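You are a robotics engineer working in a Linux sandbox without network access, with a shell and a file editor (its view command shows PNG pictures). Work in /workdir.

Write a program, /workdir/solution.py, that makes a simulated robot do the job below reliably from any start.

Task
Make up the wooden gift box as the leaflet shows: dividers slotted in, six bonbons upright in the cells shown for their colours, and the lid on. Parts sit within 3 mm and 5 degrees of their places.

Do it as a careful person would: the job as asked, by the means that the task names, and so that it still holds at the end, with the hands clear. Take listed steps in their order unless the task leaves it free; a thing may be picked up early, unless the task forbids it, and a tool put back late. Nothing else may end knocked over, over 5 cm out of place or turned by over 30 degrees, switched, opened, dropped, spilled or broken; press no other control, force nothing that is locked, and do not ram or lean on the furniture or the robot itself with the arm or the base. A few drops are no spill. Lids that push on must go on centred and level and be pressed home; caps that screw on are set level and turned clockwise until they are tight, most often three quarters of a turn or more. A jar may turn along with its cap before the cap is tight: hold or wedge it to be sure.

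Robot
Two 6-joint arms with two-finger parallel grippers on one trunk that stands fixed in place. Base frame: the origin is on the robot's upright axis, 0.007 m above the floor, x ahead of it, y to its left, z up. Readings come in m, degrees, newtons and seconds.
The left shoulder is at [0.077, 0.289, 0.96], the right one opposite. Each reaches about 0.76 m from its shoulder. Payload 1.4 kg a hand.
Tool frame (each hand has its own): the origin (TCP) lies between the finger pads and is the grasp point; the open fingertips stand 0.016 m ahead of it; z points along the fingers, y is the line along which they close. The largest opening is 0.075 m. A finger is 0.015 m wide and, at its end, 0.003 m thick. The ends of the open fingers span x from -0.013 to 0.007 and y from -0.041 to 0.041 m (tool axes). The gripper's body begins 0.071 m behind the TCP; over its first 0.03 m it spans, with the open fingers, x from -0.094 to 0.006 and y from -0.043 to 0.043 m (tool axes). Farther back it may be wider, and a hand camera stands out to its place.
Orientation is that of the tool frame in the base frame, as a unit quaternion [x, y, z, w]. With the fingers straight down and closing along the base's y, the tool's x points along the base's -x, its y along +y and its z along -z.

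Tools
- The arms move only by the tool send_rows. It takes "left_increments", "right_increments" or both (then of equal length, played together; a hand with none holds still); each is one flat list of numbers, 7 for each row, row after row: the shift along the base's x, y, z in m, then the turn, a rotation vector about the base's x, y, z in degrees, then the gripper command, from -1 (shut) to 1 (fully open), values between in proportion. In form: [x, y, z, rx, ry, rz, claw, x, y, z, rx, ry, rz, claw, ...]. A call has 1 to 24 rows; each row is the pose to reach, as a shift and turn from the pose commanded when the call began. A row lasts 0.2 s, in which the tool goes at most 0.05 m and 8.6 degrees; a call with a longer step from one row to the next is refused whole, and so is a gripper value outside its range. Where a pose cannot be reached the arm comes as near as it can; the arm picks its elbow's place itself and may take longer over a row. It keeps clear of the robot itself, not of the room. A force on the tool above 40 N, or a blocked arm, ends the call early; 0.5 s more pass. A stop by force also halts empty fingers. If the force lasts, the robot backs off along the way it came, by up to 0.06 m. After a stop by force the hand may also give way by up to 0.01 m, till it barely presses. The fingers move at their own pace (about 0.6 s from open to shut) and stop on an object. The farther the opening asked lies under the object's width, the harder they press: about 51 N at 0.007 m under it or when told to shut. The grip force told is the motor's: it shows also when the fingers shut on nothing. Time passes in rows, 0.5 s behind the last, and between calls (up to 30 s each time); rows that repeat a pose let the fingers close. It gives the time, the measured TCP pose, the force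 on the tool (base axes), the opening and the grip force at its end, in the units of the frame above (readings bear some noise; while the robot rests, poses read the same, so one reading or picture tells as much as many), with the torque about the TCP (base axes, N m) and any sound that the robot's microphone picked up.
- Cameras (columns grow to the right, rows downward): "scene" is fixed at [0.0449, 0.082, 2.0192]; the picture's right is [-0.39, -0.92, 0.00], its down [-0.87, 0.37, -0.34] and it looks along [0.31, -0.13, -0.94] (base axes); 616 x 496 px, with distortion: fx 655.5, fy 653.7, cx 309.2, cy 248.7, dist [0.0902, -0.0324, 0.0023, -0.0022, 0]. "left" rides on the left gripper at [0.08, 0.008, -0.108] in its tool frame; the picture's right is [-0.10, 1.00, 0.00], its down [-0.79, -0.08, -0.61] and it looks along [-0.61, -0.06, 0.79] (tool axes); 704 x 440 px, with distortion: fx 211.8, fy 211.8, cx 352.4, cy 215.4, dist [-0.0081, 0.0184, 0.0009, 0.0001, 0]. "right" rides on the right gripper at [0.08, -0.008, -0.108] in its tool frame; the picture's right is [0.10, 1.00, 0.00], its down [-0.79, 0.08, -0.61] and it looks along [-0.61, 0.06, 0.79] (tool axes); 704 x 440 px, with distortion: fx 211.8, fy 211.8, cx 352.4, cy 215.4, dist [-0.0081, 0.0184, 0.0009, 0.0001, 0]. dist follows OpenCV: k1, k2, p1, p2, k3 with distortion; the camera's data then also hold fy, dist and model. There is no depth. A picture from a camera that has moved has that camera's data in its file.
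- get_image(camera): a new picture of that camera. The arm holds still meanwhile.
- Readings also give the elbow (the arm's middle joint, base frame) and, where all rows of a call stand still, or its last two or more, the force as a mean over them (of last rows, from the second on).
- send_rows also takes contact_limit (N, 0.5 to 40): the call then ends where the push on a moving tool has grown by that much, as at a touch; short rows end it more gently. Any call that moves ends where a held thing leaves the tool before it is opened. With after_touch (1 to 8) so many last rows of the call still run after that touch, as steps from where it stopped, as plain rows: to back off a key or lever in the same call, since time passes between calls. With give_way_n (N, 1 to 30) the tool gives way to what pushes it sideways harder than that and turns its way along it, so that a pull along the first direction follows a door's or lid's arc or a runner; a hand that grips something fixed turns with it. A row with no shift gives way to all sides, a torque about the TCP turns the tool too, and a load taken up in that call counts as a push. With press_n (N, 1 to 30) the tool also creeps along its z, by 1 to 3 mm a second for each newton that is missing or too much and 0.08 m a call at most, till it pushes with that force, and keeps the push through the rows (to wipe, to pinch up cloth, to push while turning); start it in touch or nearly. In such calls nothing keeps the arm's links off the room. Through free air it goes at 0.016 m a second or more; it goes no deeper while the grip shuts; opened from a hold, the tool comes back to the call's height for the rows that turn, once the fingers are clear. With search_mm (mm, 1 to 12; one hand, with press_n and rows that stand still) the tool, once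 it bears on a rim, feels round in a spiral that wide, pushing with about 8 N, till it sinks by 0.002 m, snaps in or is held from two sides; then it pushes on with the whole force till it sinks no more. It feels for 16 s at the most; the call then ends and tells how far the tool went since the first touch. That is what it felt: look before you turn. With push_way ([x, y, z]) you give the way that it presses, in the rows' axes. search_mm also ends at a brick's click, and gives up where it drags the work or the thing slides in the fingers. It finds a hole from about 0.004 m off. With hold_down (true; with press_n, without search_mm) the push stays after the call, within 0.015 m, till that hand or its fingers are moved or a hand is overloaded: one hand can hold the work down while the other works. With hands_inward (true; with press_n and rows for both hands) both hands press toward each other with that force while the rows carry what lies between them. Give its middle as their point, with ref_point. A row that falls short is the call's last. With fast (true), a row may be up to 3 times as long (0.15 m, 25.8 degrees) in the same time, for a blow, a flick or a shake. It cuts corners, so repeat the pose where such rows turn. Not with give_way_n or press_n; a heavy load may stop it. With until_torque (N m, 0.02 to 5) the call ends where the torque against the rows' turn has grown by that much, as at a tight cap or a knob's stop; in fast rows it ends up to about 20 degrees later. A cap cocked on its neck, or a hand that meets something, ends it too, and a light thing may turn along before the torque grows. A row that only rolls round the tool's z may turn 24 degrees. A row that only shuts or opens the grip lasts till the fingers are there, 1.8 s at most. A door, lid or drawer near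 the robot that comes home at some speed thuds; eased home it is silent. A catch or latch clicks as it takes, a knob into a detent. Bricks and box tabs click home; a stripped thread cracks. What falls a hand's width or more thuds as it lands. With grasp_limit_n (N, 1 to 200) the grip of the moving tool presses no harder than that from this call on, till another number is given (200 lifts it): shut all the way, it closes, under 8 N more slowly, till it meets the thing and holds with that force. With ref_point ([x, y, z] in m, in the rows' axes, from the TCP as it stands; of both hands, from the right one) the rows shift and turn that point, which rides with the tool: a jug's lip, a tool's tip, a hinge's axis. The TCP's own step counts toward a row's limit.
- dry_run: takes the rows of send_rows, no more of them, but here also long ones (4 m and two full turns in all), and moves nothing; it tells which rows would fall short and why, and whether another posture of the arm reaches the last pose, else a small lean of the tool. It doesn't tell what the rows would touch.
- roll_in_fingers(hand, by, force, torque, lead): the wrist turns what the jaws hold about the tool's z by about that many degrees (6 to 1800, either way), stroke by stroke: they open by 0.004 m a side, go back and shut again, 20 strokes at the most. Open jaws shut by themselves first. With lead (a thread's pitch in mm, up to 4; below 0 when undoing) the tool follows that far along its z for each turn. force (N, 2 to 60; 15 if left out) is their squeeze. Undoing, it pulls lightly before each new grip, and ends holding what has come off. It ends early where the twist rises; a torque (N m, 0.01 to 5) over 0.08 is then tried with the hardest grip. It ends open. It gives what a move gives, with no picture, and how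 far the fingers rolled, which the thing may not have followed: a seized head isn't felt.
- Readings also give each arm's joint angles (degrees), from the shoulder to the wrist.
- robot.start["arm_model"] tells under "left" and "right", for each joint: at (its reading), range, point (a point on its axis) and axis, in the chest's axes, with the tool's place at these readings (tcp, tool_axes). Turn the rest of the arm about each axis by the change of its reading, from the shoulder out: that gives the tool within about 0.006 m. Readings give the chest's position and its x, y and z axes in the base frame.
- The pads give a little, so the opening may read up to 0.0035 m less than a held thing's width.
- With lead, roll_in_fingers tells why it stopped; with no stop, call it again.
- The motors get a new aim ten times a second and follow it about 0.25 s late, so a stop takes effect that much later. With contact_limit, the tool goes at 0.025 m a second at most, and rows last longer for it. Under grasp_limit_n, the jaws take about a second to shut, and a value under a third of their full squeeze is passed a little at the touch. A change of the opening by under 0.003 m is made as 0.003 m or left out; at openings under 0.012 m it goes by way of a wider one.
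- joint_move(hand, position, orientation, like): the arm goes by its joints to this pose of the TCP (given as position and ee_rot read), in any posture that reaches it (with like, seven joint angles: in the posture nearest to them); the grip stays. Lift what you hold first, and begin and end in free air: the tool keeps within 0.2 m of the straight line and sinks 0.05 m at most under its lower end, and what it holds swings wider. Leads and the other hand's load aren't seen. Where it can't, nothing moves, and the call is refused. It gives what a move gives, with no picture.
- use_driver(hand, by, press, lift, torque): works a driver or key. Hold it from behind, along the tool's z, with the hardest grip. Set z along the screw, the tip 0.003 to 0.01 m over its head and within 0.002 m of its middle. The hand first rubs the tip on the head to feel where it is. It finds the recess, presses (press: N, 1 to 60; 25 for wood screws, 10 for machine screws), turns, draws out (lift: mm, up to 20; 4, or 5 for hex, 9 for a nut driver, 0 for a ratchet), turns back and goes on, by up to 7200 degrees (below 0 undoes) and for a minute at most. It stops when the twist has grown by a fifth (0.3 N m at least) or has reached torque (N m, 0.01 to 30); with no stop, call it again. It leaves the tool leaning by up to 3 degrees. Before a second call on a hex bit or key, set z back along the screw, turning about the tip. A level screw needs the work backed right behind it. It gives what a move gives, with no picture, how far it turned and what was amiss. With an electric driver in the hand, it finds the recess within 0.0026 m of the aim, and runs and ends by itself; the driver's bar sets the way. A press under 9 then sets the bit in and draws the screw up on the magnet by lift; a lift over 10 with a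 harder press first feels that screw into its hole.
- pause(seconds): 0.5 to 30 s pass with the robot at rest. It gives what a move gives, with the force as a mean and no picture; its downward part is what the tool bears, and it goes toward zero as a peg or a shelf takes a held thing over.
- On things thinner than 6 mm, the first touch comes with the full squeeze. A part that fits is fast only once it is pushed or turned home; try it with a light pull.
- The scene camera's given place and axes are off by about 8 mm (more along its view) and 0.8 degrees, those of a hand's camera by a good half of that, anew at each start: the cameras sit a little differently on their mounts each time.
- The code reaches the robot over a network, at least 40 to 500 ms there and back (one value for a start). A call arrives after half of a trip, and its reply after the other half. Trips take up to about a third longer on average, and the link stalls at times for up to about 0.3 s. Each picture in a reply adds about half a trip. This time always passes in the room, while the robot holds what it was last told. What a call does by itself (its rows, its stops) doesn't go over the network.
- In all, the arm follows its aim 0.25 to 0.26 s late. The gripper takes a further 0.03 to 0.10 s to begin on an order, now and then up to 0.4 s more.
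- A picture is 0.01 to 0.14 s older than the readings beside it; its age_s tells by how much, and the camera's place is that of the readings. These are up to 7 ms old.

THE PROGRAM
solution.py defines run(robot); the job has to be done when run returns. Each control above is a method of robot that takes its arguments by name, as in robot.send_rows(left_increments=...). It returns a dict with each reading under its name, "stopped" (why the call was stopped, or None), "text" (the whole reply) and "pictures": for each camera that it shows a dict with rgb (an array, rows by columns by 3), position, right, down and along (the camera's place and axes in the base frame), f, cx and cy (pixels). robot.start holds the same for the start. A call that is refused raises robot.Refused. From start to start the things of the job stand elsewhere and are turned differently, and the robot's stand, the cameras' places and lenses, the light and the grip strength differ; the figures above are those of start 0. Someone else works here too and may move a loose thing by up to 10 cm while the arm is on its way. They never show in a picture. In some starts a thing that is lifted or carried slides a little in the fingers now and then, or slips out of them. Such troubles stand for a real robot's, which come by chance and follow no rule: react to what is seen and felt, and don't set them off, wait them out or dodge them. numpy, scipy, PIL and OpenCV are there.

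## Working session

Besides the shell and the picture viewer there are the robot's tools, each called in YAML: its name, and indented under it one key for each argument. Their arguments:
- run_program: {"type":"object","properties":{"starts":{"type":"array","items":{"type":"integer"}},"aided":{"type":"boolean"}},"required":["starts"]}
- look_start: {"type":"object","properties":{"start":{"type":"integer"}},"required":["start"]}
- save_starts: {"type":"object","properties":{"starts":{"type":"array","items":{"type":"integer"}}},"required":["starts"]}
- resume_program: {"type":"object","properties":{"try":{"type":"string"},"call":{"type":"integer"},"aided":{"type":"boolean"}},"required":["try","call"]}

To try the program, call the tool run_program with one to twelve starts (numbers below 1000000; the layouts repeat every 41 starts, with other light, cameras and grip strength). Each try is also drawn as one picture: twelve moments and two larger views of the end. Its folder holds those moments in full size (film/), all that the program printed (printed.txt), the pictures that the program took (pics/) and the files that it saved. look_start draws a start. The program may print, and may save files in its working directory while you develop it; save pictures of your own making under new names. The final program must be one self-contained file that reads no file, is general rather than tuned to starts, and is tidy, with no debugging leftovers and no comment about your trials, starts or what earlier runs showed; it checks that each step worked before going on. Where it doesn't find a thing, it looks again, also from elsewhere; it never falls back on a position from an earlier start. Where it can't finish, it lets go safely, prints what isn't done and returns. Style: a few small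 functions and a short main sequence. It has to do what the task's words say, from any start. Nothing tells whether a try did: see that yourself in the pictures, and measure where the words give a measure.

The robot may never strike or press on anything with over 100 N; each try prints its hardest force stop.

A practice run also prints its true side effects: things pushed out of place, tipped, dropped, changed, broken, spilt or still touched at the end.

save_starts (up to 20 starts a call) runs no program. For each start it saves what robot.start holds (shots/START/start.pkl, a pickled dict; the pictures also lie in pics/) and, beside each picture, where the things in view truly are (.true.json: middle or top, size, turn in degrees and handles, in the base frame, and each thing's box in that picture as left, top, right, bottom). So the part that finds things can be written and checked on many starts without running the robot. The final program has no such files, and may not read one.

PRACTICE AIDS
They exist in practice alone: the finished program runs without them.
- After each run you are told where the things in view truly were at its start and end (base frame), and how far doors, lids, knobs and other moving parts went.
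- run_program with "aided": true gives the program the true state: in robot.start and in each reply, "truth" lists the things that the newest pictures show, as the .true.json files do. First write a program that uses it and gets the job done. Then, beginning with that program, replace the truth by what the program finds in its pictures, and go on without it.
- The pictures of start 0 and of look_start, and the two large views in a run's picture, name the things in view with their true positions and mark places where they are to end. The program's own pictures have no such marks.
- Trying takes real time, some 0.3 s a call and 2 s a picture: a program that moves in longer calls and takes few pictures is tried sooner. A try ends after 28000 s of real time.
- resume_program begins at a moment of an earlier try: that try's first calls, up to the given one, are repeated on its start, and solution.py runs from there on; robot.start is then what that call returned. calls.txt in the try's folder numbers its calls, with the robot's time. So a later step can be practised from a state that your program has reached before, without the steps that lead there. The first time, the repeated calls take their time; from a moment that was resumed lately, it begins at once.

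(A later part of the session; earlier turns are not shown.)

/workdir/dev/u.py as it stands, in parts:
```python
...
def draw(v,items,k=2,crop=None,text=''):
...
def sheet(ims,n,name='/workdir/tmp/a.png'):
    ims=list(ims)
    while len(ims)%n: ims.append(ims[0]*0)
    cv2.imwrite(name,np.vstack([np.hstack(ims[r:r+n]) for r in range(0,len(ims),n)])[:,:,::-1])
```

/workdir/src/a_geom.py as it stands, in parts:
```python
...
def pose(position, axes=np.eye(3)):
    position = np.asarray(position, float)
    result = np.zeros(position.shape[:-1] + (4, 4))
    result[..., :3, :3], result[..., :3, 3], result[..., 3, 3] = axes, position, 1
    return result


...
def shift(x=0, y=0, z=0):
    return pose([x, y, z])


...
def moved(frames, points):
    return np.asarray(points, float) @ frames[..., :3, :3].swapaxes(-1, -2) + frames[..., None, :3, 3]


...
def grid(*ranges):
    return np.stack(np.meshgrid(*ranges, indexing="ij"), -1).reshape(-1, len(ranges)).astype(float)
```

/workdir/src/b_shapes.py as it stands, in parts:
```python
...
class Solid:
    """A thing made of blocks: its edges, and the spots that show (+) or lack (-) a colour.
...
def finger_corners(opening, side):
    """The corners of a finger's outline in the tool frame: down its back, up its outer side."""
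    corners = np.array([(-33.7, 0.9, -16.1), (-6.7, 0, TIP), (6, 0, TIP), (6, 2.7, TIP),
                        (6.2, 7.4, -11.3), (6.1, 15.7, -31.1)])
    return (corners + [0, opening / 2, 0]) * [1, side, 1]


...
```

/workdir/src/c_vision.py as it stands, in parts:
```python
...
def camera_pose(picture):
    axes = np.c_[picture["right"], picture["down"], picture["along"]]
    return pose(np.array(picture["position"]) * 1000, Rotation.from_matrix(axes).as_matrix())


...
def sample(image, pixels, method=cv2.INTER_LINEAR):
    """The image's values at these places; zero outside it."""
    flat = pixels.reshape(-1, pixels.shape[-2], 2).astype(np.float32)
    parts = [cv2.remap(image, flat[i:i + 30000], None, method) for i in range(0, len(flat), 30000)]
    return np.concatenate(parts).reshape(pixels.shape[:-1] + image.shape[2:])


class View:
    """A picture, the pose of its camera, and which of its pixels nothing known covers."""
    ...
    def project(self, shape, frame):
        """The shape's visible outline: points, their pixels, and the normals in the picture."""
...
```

```bash
cd /workdir && cat src/c_vision.py && cat dev/u.py dev/t14.py
```

```text
# ------------------------------------------------------------------------------------ seeing

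FREE = (20, 20, 20, 5, 5, 10)       # how far a fit may stray from its first guess


def camera_pose(picture):
    axes = np.c_[picture["right"], picture["down"], picture["along"]]
    return pose(np.array(picture["position"]) * 1000, Rotation.from_matrix(axes).as_matrix())


def blurred(image, sigma):
    return cv2.GaussianBlur(image, (0, 0), sigma)


def sample(image, pixels, method=cv2.INTER_LINEAR):
    """The image's values at these places; zero outside it."""
    flat = pixels.reshape(-1, pixels.shape[-2], 2).astype(np.float32)
    parts = [cv2.remap(image, flat[i:i + 30000], None, method) for i in range(0, len(flat), 30000)]
    return np.concatenate(parts).reshape(pixels.shape[:-1] + image.shape[2:])


class View:
    """A picture, the pose of its camera, and which of its pixels nothing known covers."""

    def __init__(self, picture, camera):
        self.picture, self.camera = picture, camera
        self.rgb = picture["rgb"].astype(np.float32)
        self.clear = np.zeros(self.rgb.shape[:2], np.float32)
        self.clear[4:-4, 4:-4] = 1
        self.colour_maps = {}

    def pixels(self, frames, points):
        seen = moved(inv(self.camera) @ frames, points)
        depth = np.maximum(seen[..., 2], 1)
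        x, y = np.clip(seen[..., 0] / depth, -4, 4), np.clip(seen[..., 1] / depth, -4, 4)
        lens, r = self.picture, x * x + y * y
        k1, k2, p1, p2, k3 = lens.get("dist", np.zeros(5))
        within = np.minimum(r, 4)
        gain = 1 + within * (k1 + within * (k2 + within * k3))
        u = x * gain + 2 * p1 * x * y + p2 * (r + 2 * x * x)
        v = y * gain + 2 * p2 * x * y + p1 * (r + 2 * y * y)
        return np.stack([u * lens["f"] + lens["cx"], v * lens.get("fy", lens["f"]) + lens["cy"]], -1)

    def eye(self, frame):
        return (inv(frame) @ self.camera)[:3, 3]

    def cover(self, frame, hulls, border=2):
        for points in hulls:
            polygon = cv2.convexHull(self.pixels(frame, points).round().astype(np.int32))
            cv2.fillConvexPoly(self.clear, polygon, 0)
            cv2.polylines(self.clear, [polygon], True, 0, 2 * border)

    def shows(self, pixels):
        return sample(self.clear, pixels) > 0.9

    @cached_property
    def tones(self):
        """Colours measured against the green table top, which takes out the camera's cast."""
        red, green, blue = cv2.split(np.log(blurred(self.rgb, 1) + 12))
        tones = np.dstack([(red + green) / 2, red - green, green - blue])
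        some = tones[::3, ::3].reshape(-1, 3)
        some = some[(some[:, 0] > 3.7) & (some[:, 2] > -0.1) & (some[:, 2] < 0.5)]
        if len(some) < 100:
            raise Trouble("the picture shows no table")
        table = np.median(some[some[:, 1] < np.percentile(some[:, 1], 4) + 0.08], 0)
        return np.minimum(tones - table, np.float32([9, 1.5, 1.2]))

    def colour(self, name):
        """From 1 where a pixel has this colour to -1 where it has not; 0 where it is covered."""
        if name not in self.colour_maps:
            middle, spread = np.float32(COLOURS[name])
            distance = (((self.tones - middle) / spread) ** 2).sum(2)
            self.colour_maps[name] = (2 / (1 + distance ** 3) - 1) * self.clear
        return self.colour_maps[name]

    @cached_property
    def edge_field(self):
        """Strength and direction of the picture's edges, as products of the gradient."""
        smooth = blurred(self.rgb, 0.8)
        dx, dy = cv2.Sobel(smooth, -1, 1, 0) / 8, cv2.Sobel(smooth, -1, 0, 1) / 8
        field = np.dstack([(dx * dx).sum(2), 2 * (dx * dy).sum(2), (dy * dy).sum(2)])
        return field * (self.clear / (field[..., 0] + field[..., 2] + 100))[..., None]

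    def project(self, shape, frame):
        """The shape's visible outline: points, their pixels, and the normals in the picture."""
        points, ways = shape.outline(self.eye(frame))
        pixels = self.pixels(frame, points)
        run = self.pixels(frame, points + ways) - pixels
        normals = run[:, ::-1] * [1, -1] / (norm(run, axis=1, keepdims=True) + 1e-9)
        shown = self.shows(pixels)
        if shown.sum() < max(12, len(shown) / 6):
            raise Trouble("too little of it is in view")
        return points[shown], pixels[shown], normals[shown]

    def edges_near(self, pixels, normals, reach):
        """How far along each normal the likeliest edge lies, and how strong it is."""
        steps = np.arange(-reach - 1.5, reach + 1.6, 0.5)
        lines = pixels[:, None] + steps[:, None] * normals[:, None]
        beside = (normals[:, ::-1] * [1, -1])[:, None]
        profile = sum(sample(self.rgb, lines + k * beside, cv2.INTER_CUBIC) for k in (-1, 0, 1)) / 3
        slope = norm(profile[:, 2:] - profile[:, :-2], axis=2)
        before, here, after, steps = slope[:, :-2], slope[:, 1:-1], slope[:, 2:], steps[2:-2]
        peaks = here * ((here >= before) & (here > after) & self.shows(lines[:, 2:-2]))
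        best = np.arange(len(peaks)), (peaks * np.exp(-(steps / reach) ** 2)).argmax(1)
        bend = np.minimum(before[best] - 2 * here[best] + after[best], -1e-3)
        return steps[best[1]] + np.clip((before[best] - after[best]) / bend, -1, 1) / 4, peaks[best]


def colour_score(view, shape, frames):
    """How well the colours suit the shape at each of these poses, from -1 to 1."""
    total = sum(weight * sample(view.colour(colour), view.pixels(frames, points)).mean(-1)
                for colour, points, weight in shape.spots)
    return total / sum(abs(weight) for _, _, weight in shape.spots)


def colour_share(view, shape, frame):
    """The share of the shape's visible surface that has its main colour."""
    colour, points, _ = shape.spots[0]
    pixels = view.pixels(frame, points)
    return (sample(view.colour(colour), pixels) > 0).sum() / max(view.shows(pixels).sum(), 1)


def fit(view, shape, guess, freedom=FREE, reaches=(5, 3, 2, 1.5)):
    """Pull the shape's outline onto the picture's edges: its pose and the share that matches."""
    offsets, stiffness = np.zeros(6), 1 / np.square(freedom, dtype=float)
    for reach in reaches:
        points, pixels, normals = view.project(shape, guess @ displaced(offsets))
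        gaps, strength = view.edges_near(pixels, normals, reach)
        nudged = view.pixels(guess @ displaced(offsets + 0.01 * np.eye(6)), points)
        slopes = ((nudged - pixels) * normals).sum(2).T / 0.01
        trust, step = np.clip((strength - 4) / 25, 0, 1), np.zeros(6)
        for scale in (reach / 2, reach / 3, reach / 4, reach / 5):
            weights = trust / (1 + ((gaps - slopes @ step) / scale) ** 2) * 4
            step = np.linalg.solve(slopes.T * weights @ slopes + np.diag(stiffness),
                                   slopes.T * weights @ gaps - stiffness * offsets)
        offsets += step
    return guess @ displaced(offsets), np.mean((abs(gaps - slopes @ step) < 0.7) & (strength > 6))


def home_in(view, shape, guess):
    """The pose near the guess that colours and edges support best, found on ever finer grids."""
    turning = len(shape.headings) > 1
    for step, count in ((6, 4), (2, 2)):
        points, _, normals = view.project(shape, guess)
        points, (nx, ny) = points[::2], normals[::2].T
        eye = view.eye(guess)
        pixel = norm(eye) / view.picture["f"]
        across = np.arange(-count, count + 1) * step * min(pixel, 1.0)
        turns = np.arange(-2, 3) * step / 2 if turning else [0]
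        offsets = grid(across, across, np.array([-1, 0, 1]) * step * 0.008, [0], [0], turns)
        offsets[:, :3] = offsets[:, :3] * [1, 1, 0] + offsets[:, 2:3] * eye
        frames = guess @ displaced(offsets)
        field = sample(blurred(view.edge_field, step / 2 / max(pixel, 1)), view.pixels(frames, points))
        edges = (field * np.c_[nx * nx, nx * ny, ny * ny]).sum(2).mean(1)
        guess = frames[(2 * edges + colour_score(view, shape, frames)).argmax()]
    return guess


def sweep(view, shape, rest):
    """The likeliest poses of the shape anywhere on the table, lying as `rest` does."""
    places = grid(np.arange(150, 820, 7), np.arange(-520, 620, 7), [0])
    colour, points, _ = shape.spots[0]
    near = cv2.dilate(view.colour(colour), np.ones((3, 3)))
    pixels = view.pixels(rest, points[:1]) * 0 + view.pixels(np.eye(4), places + moved(rest, points).mean(0) * [0, 0, 1])
    hits = (sample(near, pixels[:, None]) > 0).reshape(96, -1).astype(np.uint8)
    size = 2 * int(norm(points[:, :2], axis=1).min() / 7) + 1
    places = places[cv2.dilate(hits, np.ones((size, size))).ravel() > 0]
    if not len(places):
        return []
    frames = np.concatenate([pose(places) @ turn(z=angle) @ rest for angle in shape.headings])
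    scores = np.concatenate([colour_score(view, shape, frames[i:i + 4000])
                             for i in range(0, len(frames), 4000)])
    found = []
    while len(found) < 3 and scores.max() > 0.25:
        found.append(frames[scores.argmax()])
        apart = norm(frames[:, :2, 3] - found[-1][:2, 3], axis=1)
        scores[(apart < 20) & (frames[:, :3, 0] @ found[-1][:3, 0] > 0.8)] = -1
    return found


def best_match(view, shape, guesses, freedom=FREE):
    """The best pose that any of the guesses leads to and its quality; no pose if none is sound."""
    best, best_quality = None, 0.55
    for guess in guesses:
        try:
            frame, quality = fit(view, shape, home_in(view, shape, guess), freedom)
        except Trouble:
            continue
        sound = abs(frame[2, 3] - guess[2, 3]) < 12 + 0.08 * norm(view.eye(guess))
        sound &= lean(inv(guess) @ frame) < 12 and colour_share(view, shape, frame) > 0.5
        if sound and quality > best_quality:
            best, best_quality = frame, quality
    return best, best_quality


def find_mount(pictures, listed, opening):
    """Where the camera truly sits on its hand, from the dark fingers in its pictures."""
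    view = View({**pictures[0], "rgb": np.max([p["rgb"] for p in pictures], 0)}, listed)
    chains = [finger_corners(opening, side)[::side] for side in (-1, 1)]
    fingers = Solid([[(0, 0, 90), (1, 1, 91)]], [e for c in chains for e in zip(c, c[1:])], [])
    fingers.points, fingers.ways = along(fingers.edges, least=10)
    points, _, normals = view.project(fingers, np.eye(4))
    frames = pose(grid(*[np.arange(-13.5, 14, 1.5)] * 3))
    pixels, light = view.pixels(frames, points), np.log(blurred(view.rgb[..., 1], 1) + 10)
    contrast = sample(light, pixels - 2 * normals) - sample(light, pixels + 2 * normals)
    guess = frames[np.minimum(contrast, 0.6).mean(1).argmax()]
    tool, quality = fit(view, fingers, guess, (5, 5, 5, 0.3, 0.3, 0.3), (3, 2, 1.5))
    if quality < 0.7:
        raise Trouble("a hand's camera does not show its fingers clearly")
    return inv(tool) @ listed


import sys,glob,pickle,json,os,time
exec(''.join(open(f).read() for f in sorted(glob.glob('/workdir/src/*.py'))))
np.set_printoptions(precision=1,suppress=True,linewidth=200)
def tpose(t): return shift(t['centre'][0]*1e3,t['centre'][1]*1e3,t['foot_top_z'][0]*1e3)@turn(z=t['yaw'])
def draw(v,items,k=2,crop=None,text=''):
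    im=cv2.resize(v.picture['rgb'],None,fx=k,fy=k,interpolation=cv2.INTER_CUBIC);al=[]
    for shape,T,col in items:
        if T is None: continue
        try: uv=v.project(shape,T)[1]
        except Trouble: uv=v.pixels(T,shape.outline(v.eye(T))[0])
        al.append(uv)
        for u in uv: cv2.circle(im,tuple(int(round(a)) for a in (u+.5)*k-.5),int(k>=2),col,-1)
    if crop:
        c=((al[0].min(0)+al[0].max(0))/2*k).astype(int) if al else np.array([352,150])*k;w,h=crop
        x0=int(np.clip(c[0]-w//2,0,im.shape[1]-w));y0=int(np.clip(c[1]-h//2,0,im.shape[0]-h));im=im[y0:y0+h,x0:x0+w]
    im=np.ascontiguousarray(im);cv2.putText(im,str(text),(3,16),0,.55,(255,255,0),2)
    return im
def sheet(ims,n,name='/workdir/tmp/a.png'):
    ims=list(ims)
    while len(ims)%n: ims.append(ims[0]*0)
    cv2.imwrite(name,np.vstack([np.hstack(ims[r:r+n]) for r in range(0,len(ims),n)])[:,:,::-1])
from u import *
RACK=rack_shape([(divider_shape(LONG,(-22.2,22.2)),RACK_SLOTS[0])]+[(divider_shape(SHORT),s) for s in RACK_SLOTS[1:]])
SH={'wooden gift box':BOX,'gift box lid':LID,'slat rack':RACK,**{c+' bonbon':Dome(c) for c in 'brown green orange pink purple white'.split()}}
L=pickle.load(open('runs/006_start20/log.pkl','rb'))
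d=pickle.load(open('shots/20/start.pkl','rb'))
rd=lambda d,s:pose(np.array(d[s+'_position'])*1e3,Rotation.from_quat(d[s+'_ee_rot']).as_matrix())
M=inv(rd(d,'left'))@camera_pose(d['pictures']['left'])
for idx in([2,3],[34],[2,16,28,32],[15,18,24]): print(offsets_of(find_mount([L[i][1]['pictures']['left'] for i in idx],M,75.1)),offsets_of(M))
t0=time.time()
for i in range(0,40,2):
    d=pickle.load(open(f'shots/{i}/start.pkl','rb'));out=f'{i:2d}'
    TT={t['name']:t for c in('left','right','scene') for t in json.load(open(f'shots/{i}/pics/000_{c}.true.json'))['things']}
    V=[View(d['pictures'][c],camera_pose(d['pictures'][c])) for c in('left','right')]
    for n,s in SH.items():
        out+=' |'
        for v in V:
            T,q=best_match(v,s,sweep(v,s,shift(z=740)),(20,20,20,.1,.1,.1) if 'bonbon' in n else FREE)
            out+='   -   ' if T is None else ' %2d/%3d'%(min(q*100,99),norm((T-tpose(TT[n]))[:3,3]) if n in TT else -1)
    print(out)
print(time.time()-t0)
```

```bash
cd /workdir && cat dev/xlib.py dev/x3.py && cat dev/v0.py
```

```text
import numpy as np, cv2, pickle, time
from scipy.spatial.transform import Rotation as Rot
DOWN=np.diag([-1.,1,-1])
def rz(a): return Rot.from_euler('z',a,degrees=True).as_matrix()
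def ry(a): return Rot.from_euler('y',a,degrees=True).as_matrix()
def rx(a): return Rot.from_euler('x',a,degrees=True).as_matrix()
LOG=[]
class Arm:
    def __init__(s,robot,side):
        s.r=robot;s.side=side;s.claw=1.;s.take(robot.start);s.cp=s.p.copy();s.cR=s.R.copy()
    def take(s,o):
        s.o=o;s.p=np.array(o[s.side+'_position']);s.R=Rot.from_quat(o[s.side+'_ee_rot']).as_matrix()
        s.f=np.array(o[s.side+'_wrist_force']);s.w=o[s.side+'_gripper_width']
    def go(s,p=None,R=None,claw=None,v=.04,hold=0,**kw):
        p=s.cp if p is None else np.array(p,float);R=s.cR if R is None else R
        if claw is not None:s.claw=claw
        d=p-s.cp;w=Rot.from_matrix(R@s.cR.T).as_rotvec(degrees=True)
        n=max(1,int(np.ceil(max(np.linalg.norm(d)/v,np.linalg.norm(w)/8))))
        k=0
        while k<n+hold:
            m=min(24,n+hold-k);rows=[]
            for i in range(1,m+1):
                a=(min(k+i,n)-min(k,n))/n
                rows+=list(d*a)+list(w*a)+[s.claw]
            s.take(s.r.send_rows(**{s.side+'_increments':[float(x) for x in rows]},**kw));k+=m
            if s.o['stopped']: print('STOP',s.o['text']);break
        s.cp=p.copy();s.cR=R.copy()
        print(s.side,'t',s.o['t'],'cmd',p.round(4),'err',((s.p-p)*1e3).round(1),Rot.from_matrix(s.R@R.T).as_rotvec(degrees=True).round(2),'F',s.f,'w',s.w,s.o[s.side+'_grip_force'],list(s.o.get('pictures',{})))
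    def look(s,tag,cam=None):
        o=s.r.get_image(camera=cam or s.side);LOG.append((tag,o));return o
def thing(o,n): return [t for t in o['truth'] if t['name']==n]
def dump(): pickle.dump(LOG,open('log.pkl','wb'))
def ori(yaw,tilt=0,side=0): return rz(yaw)@ry(-tilt)@rx(side)@DOWN
def run(robot):
    L=Arm(robot,'left');Rr=Arm(robot,'right')
    b=thing(robot.start,'wooden gift box')[0];r=thing(robot.start,'slat rack')[0];l=thing(robot.start,'gift box lid')[0]
    z=b['foot_top_z'][0]
    P=lambda t,h,yaw=0,f=0: np.array(t['centre'][:2]+[z+h])+rz(yaw)@[f,0,0]
    def shot(a,tag,p,R,pic=True,**kw):
        a.go(p,R,**kw)
        if pic:o=a.look(tag)
        else: o={};LOG.append((tag,o))
        o['arm']={k:v for k,v in a.o.items() if k not in('truth','pictures')};o['cmd']=(a.cp,a.cR)
    bo=thing(robot.start,'white bonbon')[0]
    shot(Rr,'bon',P(bo,.085,0,.0),ori(0,50));shot(Rr,'bon',P(bo,.07,0,.0),ori(0,50));shot(Rr,'bon',P(bo,.07,0,.0),ori(0,25))
    Rr.go([.3,-.35,z+.2],DOWN)
    L.go(P(b,.15),ori(18))
    p=P(b,.07);shot(L,'step',p,ori(18))
    for ax in range(3):
        for d in [1,1,1,1,1,-1,-1,-1,-1,-1]:
            p=p+np.eye(3)[ax]*d*.0015;shot(L,'step',p,None)
    for d in [1,1,1,-1,-1,-1]: shot(L,'step',p,rz(d*.7)@L.cR)
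    for d in [1,1,1,-1,-1,-1]: shot(L,'step',p,rx(d*.7)@L.cR)
    rg=np.random.default_rng(0)
    for k in range(60):
        s=[.3,1,3][k%3]
        shot(L,'rand',p+rg.normal(size=3)*.001*s,Rot.from_rotvec(rg.normal(size=3)*.3*s,degrees=True).as_matrix()@ori(18),pic=False)
        if k%10==2: shot(L,'rand',None,None,pic=False,hold=5)
    L.go(P(l,.12),ori(-10,10))
    for yaw,tilt,h,f in [(-31,0,.07,0),(-100,0,.07,0),(59,0,.07,0),(0,20,.07,0),(-20,45,.06,-.02),(-31,58,.07,-.03)]:
        shot(L,'lid',P(l,h+.04,yaw,f),ori(yaw,tilt))
    L.go(P(l,.15),ori(50,45))
    shot(L,'lid',P(l,.11,59,-.02),ori(50,45))
    L.go(P(l,.15),ori(0,0));L.go(P(l,.15),ori(-80,45))
    shot(L,'lid',P(l,.058,-80,-.04),ori(-80,60))
    L.go(P(r,.15),ori(0))
    for yaw,tilt,h,f in [(-6,0,.06,0),(-50,10,.07,0),(-96,35,.06,0.04),(-96,50,.06,0.02),(-40,0,.1,0),(70,0,.07,0.0)]:
        shot(L,'rack',P(r,h,yaw,f),ori(yaw,tilt))
    L.go(P(r,.2),ori(0))
    L.go([.36,.08,z+.19],ori(0),claw=-1)
    shot(Rr,'other',[.33,-.05,z+.3],ori(70,75))
    L.go([.36,.08,z+.19],ori(-110),claw=0)
    shot(Rr,'other',None,None)
    dump()
import numpy as np, cv2, pickle, json
from scipy.spatial.transform import Rotation as Rot
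from scipy.optimize import least_squares
np.set_printoptions(precision=2,suppress=True,linewidth=200)
def pose(p=(0,0,0),R=np.eye(3)):
    T=np.eye(4);T[:3,:3]=R;T[:3,3]=p;return T
def turn(ax,a): return pose(R=Rot.from_euler(ax,a,degrees=True).as_matrix())
def shift(x=0,y=0,z=0): return pose((x,y,z))
def apply(T,P): return P@T[:3,:3].T+T[:3,3]
inv=np.linalg.inv
def nudge(v): return pose(v[:3],Rot.from_rotvec(v[3:]).as_matrix())
def six(T): return np.r_[T[:3,3]*1e3,Rot.from_matrix(T[:3,:3]).as_rotvec(degrees=True)]
def joints(side,T):
    x,z=T[:3,0],T[:3,2]
    w=T[:3,3]-0.0438*x-0.1662*z-[0.06,0.3 if side=='left' else -0.3,0.96]
    az=np.arctan2(w[1],w[0]);out=np.array([np.cos(az),np.sin(az),0]);lat=np.array([-out[1],out[0],0])
    lean=np.arcsin(z@lat);pitch=np.arctan2(z@out,-z[2])
    r=np.hypot(w[0],w[1])-0.02-0.074*np.sin(pitch);h=w[2]+0.074*np.cos(pitch);d=np.hypot(r,h)
    a,b=0.264,0.2522
    bend=np.arccos(np.clip((d*d-a*a-b*b)/(2*a*b),-1,1))
    q2=np.arctan2(r,h)-np.arctan2(b*np.sin(bend),a+b*np.cos(bend));q4=bend+np.radians(13.77)
    roll=np.arctan2(-x@lat,T[:3,1]@lat)
    return np.degrees([az,q2,q4,np.pi-pitch-q2-q4,lean,roll]),d
class View:
    def __init__(s,p):
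        s.rgb=p['rgb'];s.img=p['rgb'].astype(np.float32)
        s.f=np.array([p['f'],p.get('fy',p['f'])]);s.c=np.array([p['cx'],p['cy']]);s.d=np.array(p.get('dist',np.zeros(5)),float)
        s.T=pose(p['position'],Rot.from_matrix(np.c_[p['right'],p['down'],p['along']]).as_matrix())
    def px(s,P):
        z=np.maximum(P[...,2],1e-3);x=P[...,0]/z;y=P[...,1]/z;r=np.minimum(x*x+y*y,4);k1,k2,p1,p2,k3=s.d
        g=1+r*(k1+r*(k2+r*k3))
        return np.stack([x*g+2*p1*x*y+p2*(r+2*x*x),y*g+p1*(r+2*y*y)+2*p2*x*y],-1)*s.f+s.c
    def rays(s,uv):
        K=np.array([[s.f[0],0,s.c[0]],[0,s.f[1],s.c[1]],[0,0,1]])
        q=cv2.undistortPointsIter(np.array(uv,float).reshape(-1,1,2),K,s.d,None,None,(1,30,0)).reshape(-1,2)
        return np.c_[q,np.ones(len(q))]
    def at(s,uv,img=None):
        uv=uv.astype(np.float32)
        return cv2.remap(s.img if img is None else img,uv[...,0],uv[...,1],cv2.INTER_CUBIC,borderMode=cv2.BORDER_REPLICATE)
def hidden(P,eye,blocks):
    d=eye-P;d=np.where(abs(d)<1e-9,1e-9,d);h=np.zeros(len(P),bool)
    for lo,hi in blocks:
        a=(np.array(lo)+1e-4-P)/d;b=(np.array(hi)-1e-4-P)/d
        h|=np.maximum(np.minimum(a,b).max(1),0)<np.minimum(np.maximum(a,b).min(1),1)
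    return h
def find_edges(v,uv,n,reach):
    s=np.arange(-reach-1.5,reach+1.6,.5);t=n[:,::-1]*[1,-1]
    prof=sum(v.at(uv[:,None]+s[None,:,None]*n[:,None]+k*t[:,None]) for k in(-1,0,1))/3
    g=np.linalg.norm(prof[:,2:]-prof[:,:-2],axis=2);s=s[1:-1]
    m=g[:,1:-1];peak=(m>=g[:,:-2])&(m>g[:,2:])
    sc=peak*np.sqrt(m)*np.exp(-.5*(s[1:-1]/reach)**2)
    k=sc.argmax(1)+1;i=np.arange(len(k));a,b,c=g[i,k-1],g[i,k],g[i,k+1]
    off=s[k]+.25*(a-c)/np.minimum(a-2*b+c,-1e-6)
    return np.clip(off,-reach-1,reach+1),b*(sc.max(1)>0),prof.max(2).min(1)
def ring(x,y,z):
    c=[(-x,-y,z),(x,-y,z),(x,y,z),(-x,y,z)];return [(c[i],c[i-1]) for i in range(4)]
def posts(x,y,z0,z1): return [((a*x,b*y,z0),(a*x,b*y,z1)) for a in(-1,1) for b in(-1,1)]
def samples(edges,counts=None,step=.002):
    E=np.array(edges,float)
    if counts is None: counts=np.maximum(1,(np.linalg.norm(E[:,1]-E[:,0],axis=1)/step).astype(int)-1)
    idx=np.repeat(np.arange(len(E)),counts);t=np.concatenate([(np.arange(n)+1)/(n+1) for n in counts])
    D=E[idx,1]-E[idx,0]
    return E[idx,0]+t[:,None]*D,D/np.linalg.norm(D,axis=1,keepdims=True),idx,counts
def match(v,T,P,D,blocks,reach,mask=None,thr=6):
    C=apply(T,P);uv=v.px(C);t=v.px(apply(T,P+1e-3*D))-uv;t/=np.linalg.norm(t,axis=1,keepdims=True)+1e-9
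    n=t[:,::-1]*[1,-1];H,W=v.img.shape[:2]
    vis=~hidden(P,inv(T)[:3,3],blocks)&(C[:,2]>.01)&(uv>3).all(1)&(uv<[W-4,H-4]).all(1)
    if mask is not None:
        q=np.clip(uv.round().astype(int),0,[W-1,H-1]);vis&=~mask[q[:,1],q[:,0]]
    off,g,dark=find_edges(v,uv,n,reach)
    ok=vis&(g>thr)
    return ok,uv+off[:,None]*n,n,g,vis
def fit(v,T,P,D,blocks,reaches=(12,8,5,3,2,1.5),mask=None,sig=(.02,.02,.02,.1,.1,.1)):
    x=np.zeros(6);sig=np.array(sig)
    for reach in reaches:
        ok,q,n,g,vis=match(v,T@nudge(x),P,D,blocks,reach,mask)
        w=np.minimum(g[ok]/30,1)**.5
        f=lambda x:np.r_[w*((v.px(apply(T@nudge(x),P[ok]))-q[ok])*n[ok]).sum(1),x/sig*.2]
        x=least_squares(f,x,loss='cauchy',f_scale=reach/5,x_scale=sig,max_nfev=15).x
    r=f(x)[:-6]/w
    return T@nudge(x),(abs(r)<.7).sum()/max(vis.sum(),1),np.median(abs(r)) if len(r) else 9
def draw(v,items,k=3,crop=None):
    im=cv2.resize(v.rgb,None,fx=k,fy=k,interpolation=cv2.INTER_CUBIC)
    al=[]
    for uv,col in items:
        al.append(uv)
        for u in uv:
            if abs(u).max()<5000: cv2.circle(im,tuple(int(round(a)) for a in (u+.5)*k-.5),1,col,-1)
    if crop:
        c=(np.median(np.vstack(al),0)*k).astype(int);w,h=crop
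        x0=np.clip(c[0]-w//2,0,im.shape[1]-w);y0=np.clip(c[1]-h//2,0,im.shape[0]-h);im=im[y0:y0+h,x0:x0+w]
    return np.ascontiguousarray(im)
def sheet(ims,n,name='tmp/a.png'):
    ims=list(ims)
    while len(ims)%n: ims.append(ims[0]*0)
    cv2.imwrite(name,np.vstack([np.hstack(ims[r:r+n]) for r in range(0,len(ims),n)])[:,:,::-1])
def truth_pose(t): return shift(*t['centre'][:2],t['foot_top_z'][0])@turn('z',t['yaw'])
def coarse(v,T,P,D,blocks,mask,span=36):
    ok,q,n,g,vis=match(v,T,P,D,blocks,1,mask);uv=v.px(apply(T,P))[vis];n=n[vis]
    b=cv2.GaussianBlur(v.img[...,0],(0,0),2);gx=cv2.Sobel(b,-1,1,0)*~mask;gy=cv2.Sobel(b,-1,0,1)*~mask
    best=(-1,None)
    for yaw in range(-6,7,3):
      for dz in (-.008,0,.008):
        G=np.mgrid[-.021:.0211:.003,-.021:.0211:.003,dz:dz+1].reshape(3,-1).T
        uv=v.px(apply(T@turn('z',yaw),P[vis][None]+G[:,None]))
        sc=np.minimum(abs(v.at(uv,gx)*n[:,0]+v.at(uv,gy)*n[:,1]),120).mean(1)
        if sc.max()>best[0]: best=(sc.max(),T@turn('z',yaw)@pose(G[sc.argmax()]))
    return best[1]
def darkmask(v):
    m=(cv2.GaussianBlur(v.img,(0,0),1).max(2)<48).astype(np.uint8);m[:180]=0
    return cv2.dilate(m,np.ones((7,7),np.uint8))>0
def block(lo,hi):
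    lo,hi=np.array(lo,float),np.array(hi,float);c=(lo+hi)/2*[1,1,0];h=(hi-lo)/2
    return list(np.array(ring(h[0],h[1],lo[2])+ring(h[0],h[1],hi[2])+posts(h[0],h[1],lo[2],hi[2]))+c)
def bundle(model,q,obs,its=3,reach=2.5):
    q=np.array(q,float);N=len(q);cnt=samples(model(q)[0],step=.001)[3]
    for it in range(its):
        E,B=model(q);P,D,idx,_=samples(E,cnt)
        M=[match(v,T,P,D,B,reach,m) for v,T,m in obs]
        def f(x):
            Pq=samples(model(x[:N])[0],cnt)[0]
            return np.concatenate([((v.px(apply(T@nudge(x[N+6*k:N+6+6*k]),Pq[ok]))-u[ok])*n[ok]).sum(1) for k,((v,T,m),(ok,u,n,g,vis)) in enumerate(zip(obs,M))]+[(x[:N]-q)*30])
        r=least_squares(f,np.r_[q,np.zeros(6*len(obs))],loss='cauchy',f_scale=.8 if it==0 else .3,x_scale='jac',max_nfev=12)
        q=r.x[:N]
        for k,o in enumerate(obs): o[1]=o[1]@nudge(r.x[N+6*k:N+6+6*k])
        print(q*1e3,np.median(abs(r.fun)))
    return q
def gather(runs,tag,name,model,q):
    E,B=model(np.array(q));P,D,_,_=samples(E);obs=[]
    for run in runs:
      for i,(t,o) in enumerate(pickle.load(open(f'runs/{run}/log.pkl','rb'))):
        if t!=tag:continue
        v=View(o['pictures']['left']);W=truth_pose([t for t in o['truth'] if t['name']==name][0]);m=darkmask(v)
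        T,fr,med=fit(v,coarse(v,inv(v.T)@W,P,D,B,m),P,D,B,(8,5,3,2,1.5),m)
        Wm=v.T@T;print(i,'%.2f %.2f'%(fr,med),(Wm[:3,3]-W[:3,3])*1e3,six(Wm@inv(W))[3:])
        if fr>.5: obs.append([v,T,m])
    return obs
```

```bash
cd /workdir && cat > dev/t15.py <<'E'
from u import *
L=pickle.load(open('runs/006_start20/log.pkl','rb'))
d=pickle.load(open('shots/20/start.pkl','rb'))
rd=lambda d,s:pose(np.array(d[s+'_position'])*1e3,Rotation.from_quat(d[s+'_ee_rot']).as_matrix())
M=inv(rd(d,'left'))@camera_pose(d['pictures']['left'])
chains = [finger_corners(75.1, side)[::side] for side in (-1, 1)]
fingers = Solid([[(0, 0, 90), (1, 1, 91)]], [e for c in chains for e in zip(c, c[1:])], [])
ims=[]
for i in (2,28):
    v=View(L[i][1]['pictures']['left'],M)
    im=draw(v,[(fingers,np.eye(4),(255,0,0))],2)
    p,px,n=v.project(fingers,np.eye(4))
    for a,b in zip(px,n): cv2.line(im,tuple((a*2).astype(int)),tuple((a*2+b*10).astype(int)),(0,255,255))
    ims.append(im)
sheet(ims,1)
E
python3 dev/t15.py
```

```text
(no output)
```

View /workdir/tmp/a.png

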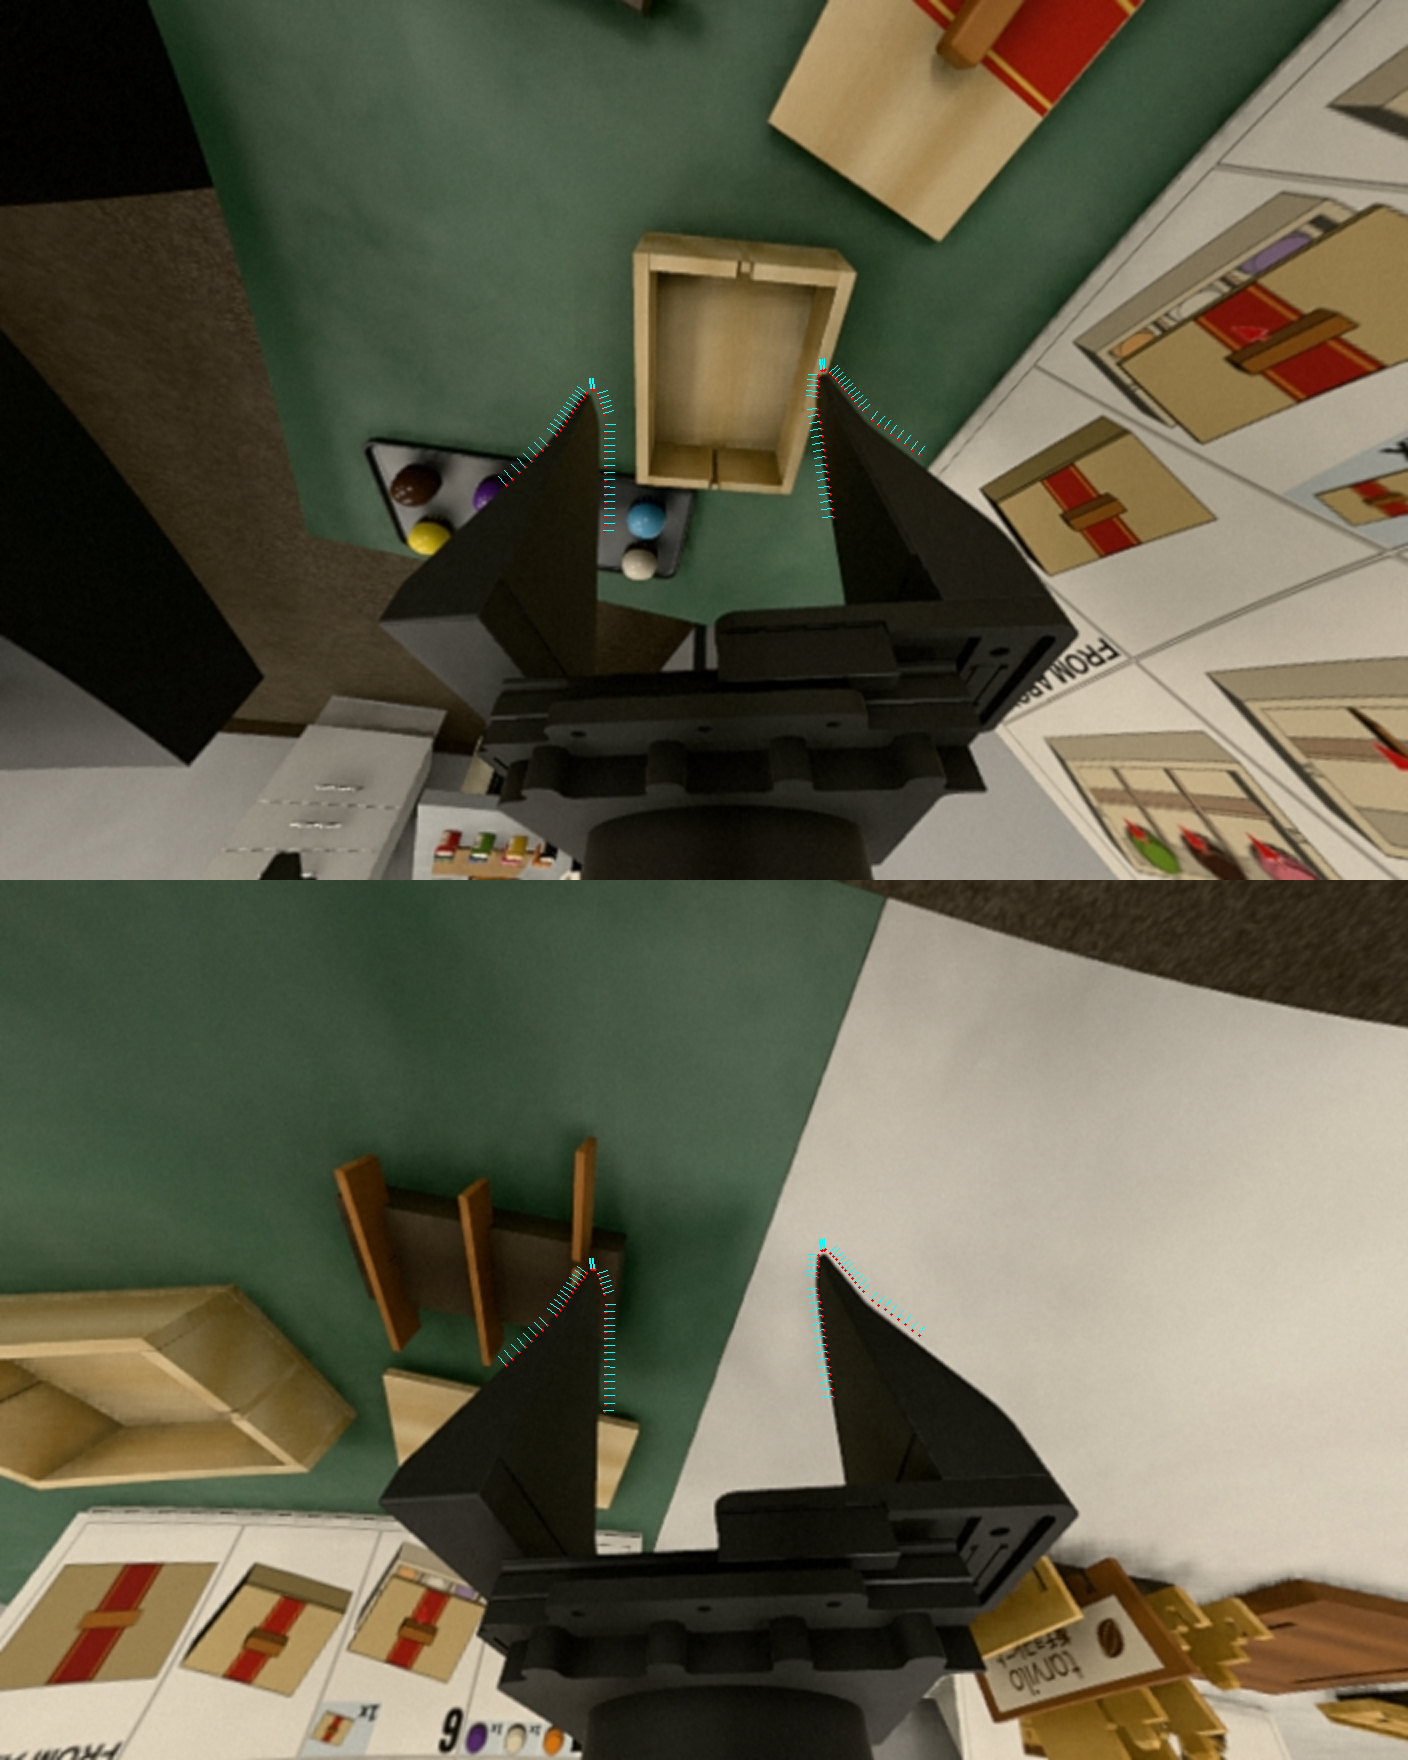

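```bash
cd /workdir && python3 - <<'E'
s=open('src/c_vision.py').read()
s=s.replace("contrast = sample(light, pixels - 2 * normals) - sample(light, pixels + 2 * normals)","contrast = sample(light, pixels + 2 * normals) - sample(light, pixels - 2 * normals)")
old=s[s.index("    places = grid(np.arange(150"):s.index("    size = 2 * int")]
new='''    ahead, aside = np.arange(150, 820, 7), np.arange(-520, 620, 7)
    places = grid(ahead, aside, [0])
    colour, points, _ = shape.spots[0]
    pixels = view.pixels(shift(z=moved(rest, points)[:, 2].mean()), places)
    near = cv2.dilate(view.colour(colour), np.ones((3, 3)))
    hits = np.uint8(sample(near, pixels.reshape(len(ahead), len(aside), 2)) > 0)
'''
s=s.replace(old,new)
open('src/c_vision.py','w').write(s)
E
python3 dev/t14.py
```

```text
[  78.6    7.8 -103.9  -28.5  -31.2   91.7] [  78.8    6.7 -107.5  -28.4  -31.2   91.7]
[  78.7    7.7 -103.6  -28.6  -31.2   91.6] [  78.8    6.7 -107.5  -28.4  -31.2   91.7]
[  78.7    7.8 -103.8  -28.5  -31.3   91.6] [  78.8    6.7 -107.5  -28.4  -31.2   91.7]
[  78.7    7.7 -103.6  -28.6  -31.2   91.6] [  78.8    6.7 -107.5  -28.4  -31.2   91.7]
 0 | 84/ 23 89/ 32 | 91/ 41 63/ 60 | 94/ 17 67/ 55 | 83/ 50   -    | 99/ 31 99/  9 | 99/ 32 99/ 20 | 99/ 36 99/ 10 | 99/ 29 91/ 12 | 99/ 45 99/ 22
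 2 | 98/ 32 66/ 22 |   -    78/ 25 | 56/ 29   -    | 58/349 85/ 21 | 99/ 38 99/ 13 | 99/ 37 99/ 14 | 99/ 38 95/ 13 | 96/ 36 98/ 15 | 99/ 38 60/368
 4 | 89/ 44   -    |   -    91/ 12 | 76/ 27 83/ 16 | 60/718   -    | 69/146 99/ 10 | 99/ 47 99/  8 | 99/ 52 99/  8 | 95/ 44 99/ 10 | 99/ 54 99/  7
 6 | 92/ 13 96/ 11 |   -      -    |   -      -    |   -      -    | 99/ 13 99/  7 | 99/ 15 99/  8 | 99/ 15 99/  9 | 99/ 13 93/  7 | 99/ 19 99/  5
 8 | 95/ 19 96/ 24 |   -    79/ 33 |   -      -    | 99/ 33 78/ 41 | 99/ 22 99/ 27 |   -      -    |   -      -    |   -    78/ 49 | 61/418 82/542
10 | 85/ 12   -    | 79/ 17 61/ 60 | 69/ 15 66/ 61 |   -      -    | 99/ 19 99/ 21 | 99/ 16   -    | 91/ 12 73/ 27 | 93/ 19 86/ 28 | 99/ 21   -   
12 | 74/ 43 95/ 15 |   -    67/ 28 | 59/ 34   -    | 61/670   -    | 99/ 50 99/ 15 | 99/ 56 99/ 12 | 99/ 55 99/ 19 | 95/ 47 90/ 14 | 99/ 58 61/364
14 | 81/ 13 97/ 24 |   -    86/ 23 | 92/ 10   -    | 58/696 76/ 39 | 99/ 14 99/ 22 | 99/ 16 99/ 20 | 99/ 14 99/ 26 | 99/ 13 99/ 21 | 99/ 15 99/ 28
16 |   -      -    |   -    84/ 36 |   -      -    |   -    60/ 60 | 99/ 23 98/ 21 | 99/ 26 99/ 21 | 99/ 24 99/ 19 | 99/ 23 88/ 21 | 93/ 27 99/ 25
18 | 60/ 18   -    |   -    86/ 26 | 86/ 10 64/ 26 | 63/ 43 65/ 97 | 95/ 18   -    | 99/ 16   -    | 93/ 20   -    | 88/ 16 91/ 18 | 66/ 34   -   
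20 | 86/  9 56/244 |   -    81/ 15 | 92/  7 89/ 15 | 58/ 15   -    | 99/  9 99/  5 | 99/ 12 99/  6 | 99/ 10 99/  9 | 99/  9 99/  5 | 99/ 13 99/  8
22 | 96/ 23 90/ 13 |   -      -    | 74/ 19 89/ 10 | 58/ 95   -    | 99/ 29 99/ 19 | 68/ 55 99/ 19 | 99/ 30 99/ 21 | 76/ 59 99/ 16 | 99/ 31 99/ 25
24 | 59/ 26   -    | 80/  3   -    | 74/  1 82/ 68 |   -      -    | 99/  9   -    | 99/ 10   -    | 99/  6   -    | 99/  7 65/ 76 | 66/ 32   -   
26 | 92/  9 95/ 17 | 77/  5 76/ 27 | 92/  9 84/ 35 | 71/ 38   -    | 99/  6 99/  5 | 99/  6 99/  9 | 99/  3 99/ 11 | 96/  8 99/ 15 |   -    99/ 17
28 | 97/ 21 72/ 23 |   -      -    |   -    87/ 41 | 80/ 45   -    | 86/ 48 99/ 21 | 95/ 30 99/ 20 | 95/ 28 99/ 21 | 93/ 25 99/ 23 | 99/ 29 99/ 25
30 |   -    87/ 14 |   -    83/ 37 | 91/ 12 84/ 32 | 66/ 15   -    | 99/ 10 99/ 14 | 99/  9 99/ 13 | 99/ 10 99/ 17 | 80/  7 98/ 13 |   -    63/278
32 |   -      -    | 59/ 24 82/ 28 | 75/ 23 94/ 17 |   -      -    | 91/ 40 99/ 10 | 99/ 38 99/ 13 | 99/ 38 99/ 11 | 95/ 34 99/  9 | 99/ 39 99/ 18
34 |   -      -    |   -      -    | 86/ 17   -    |   -      -    | 99/ 23 98/ 10 | 99/ 28 99/ 14 | 99/ 24 99/ 10 | 99/ 21 91/ 11 | 99/ 27 99/ 11
36 | 92/ 11   -    | 72/ 20 87/ 58 |   -      -    | 81/ 22 73/139 | 96/ 17 75/ 64 |   -      -    |   -      -    |   -    91/ 55 |   -      -   
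38 | 78/ 13 57/ 40 |   -    85/ 42 | 86/ 10 93/ 35 |   -    95/ 21 | 99/ 10 99/ 18 | 99/ 13 99/ 19 | 99/ 12 99/ 18 | 98/  9 99/ 21 | 99/ 16 99/ 16
35.20460772514343
```

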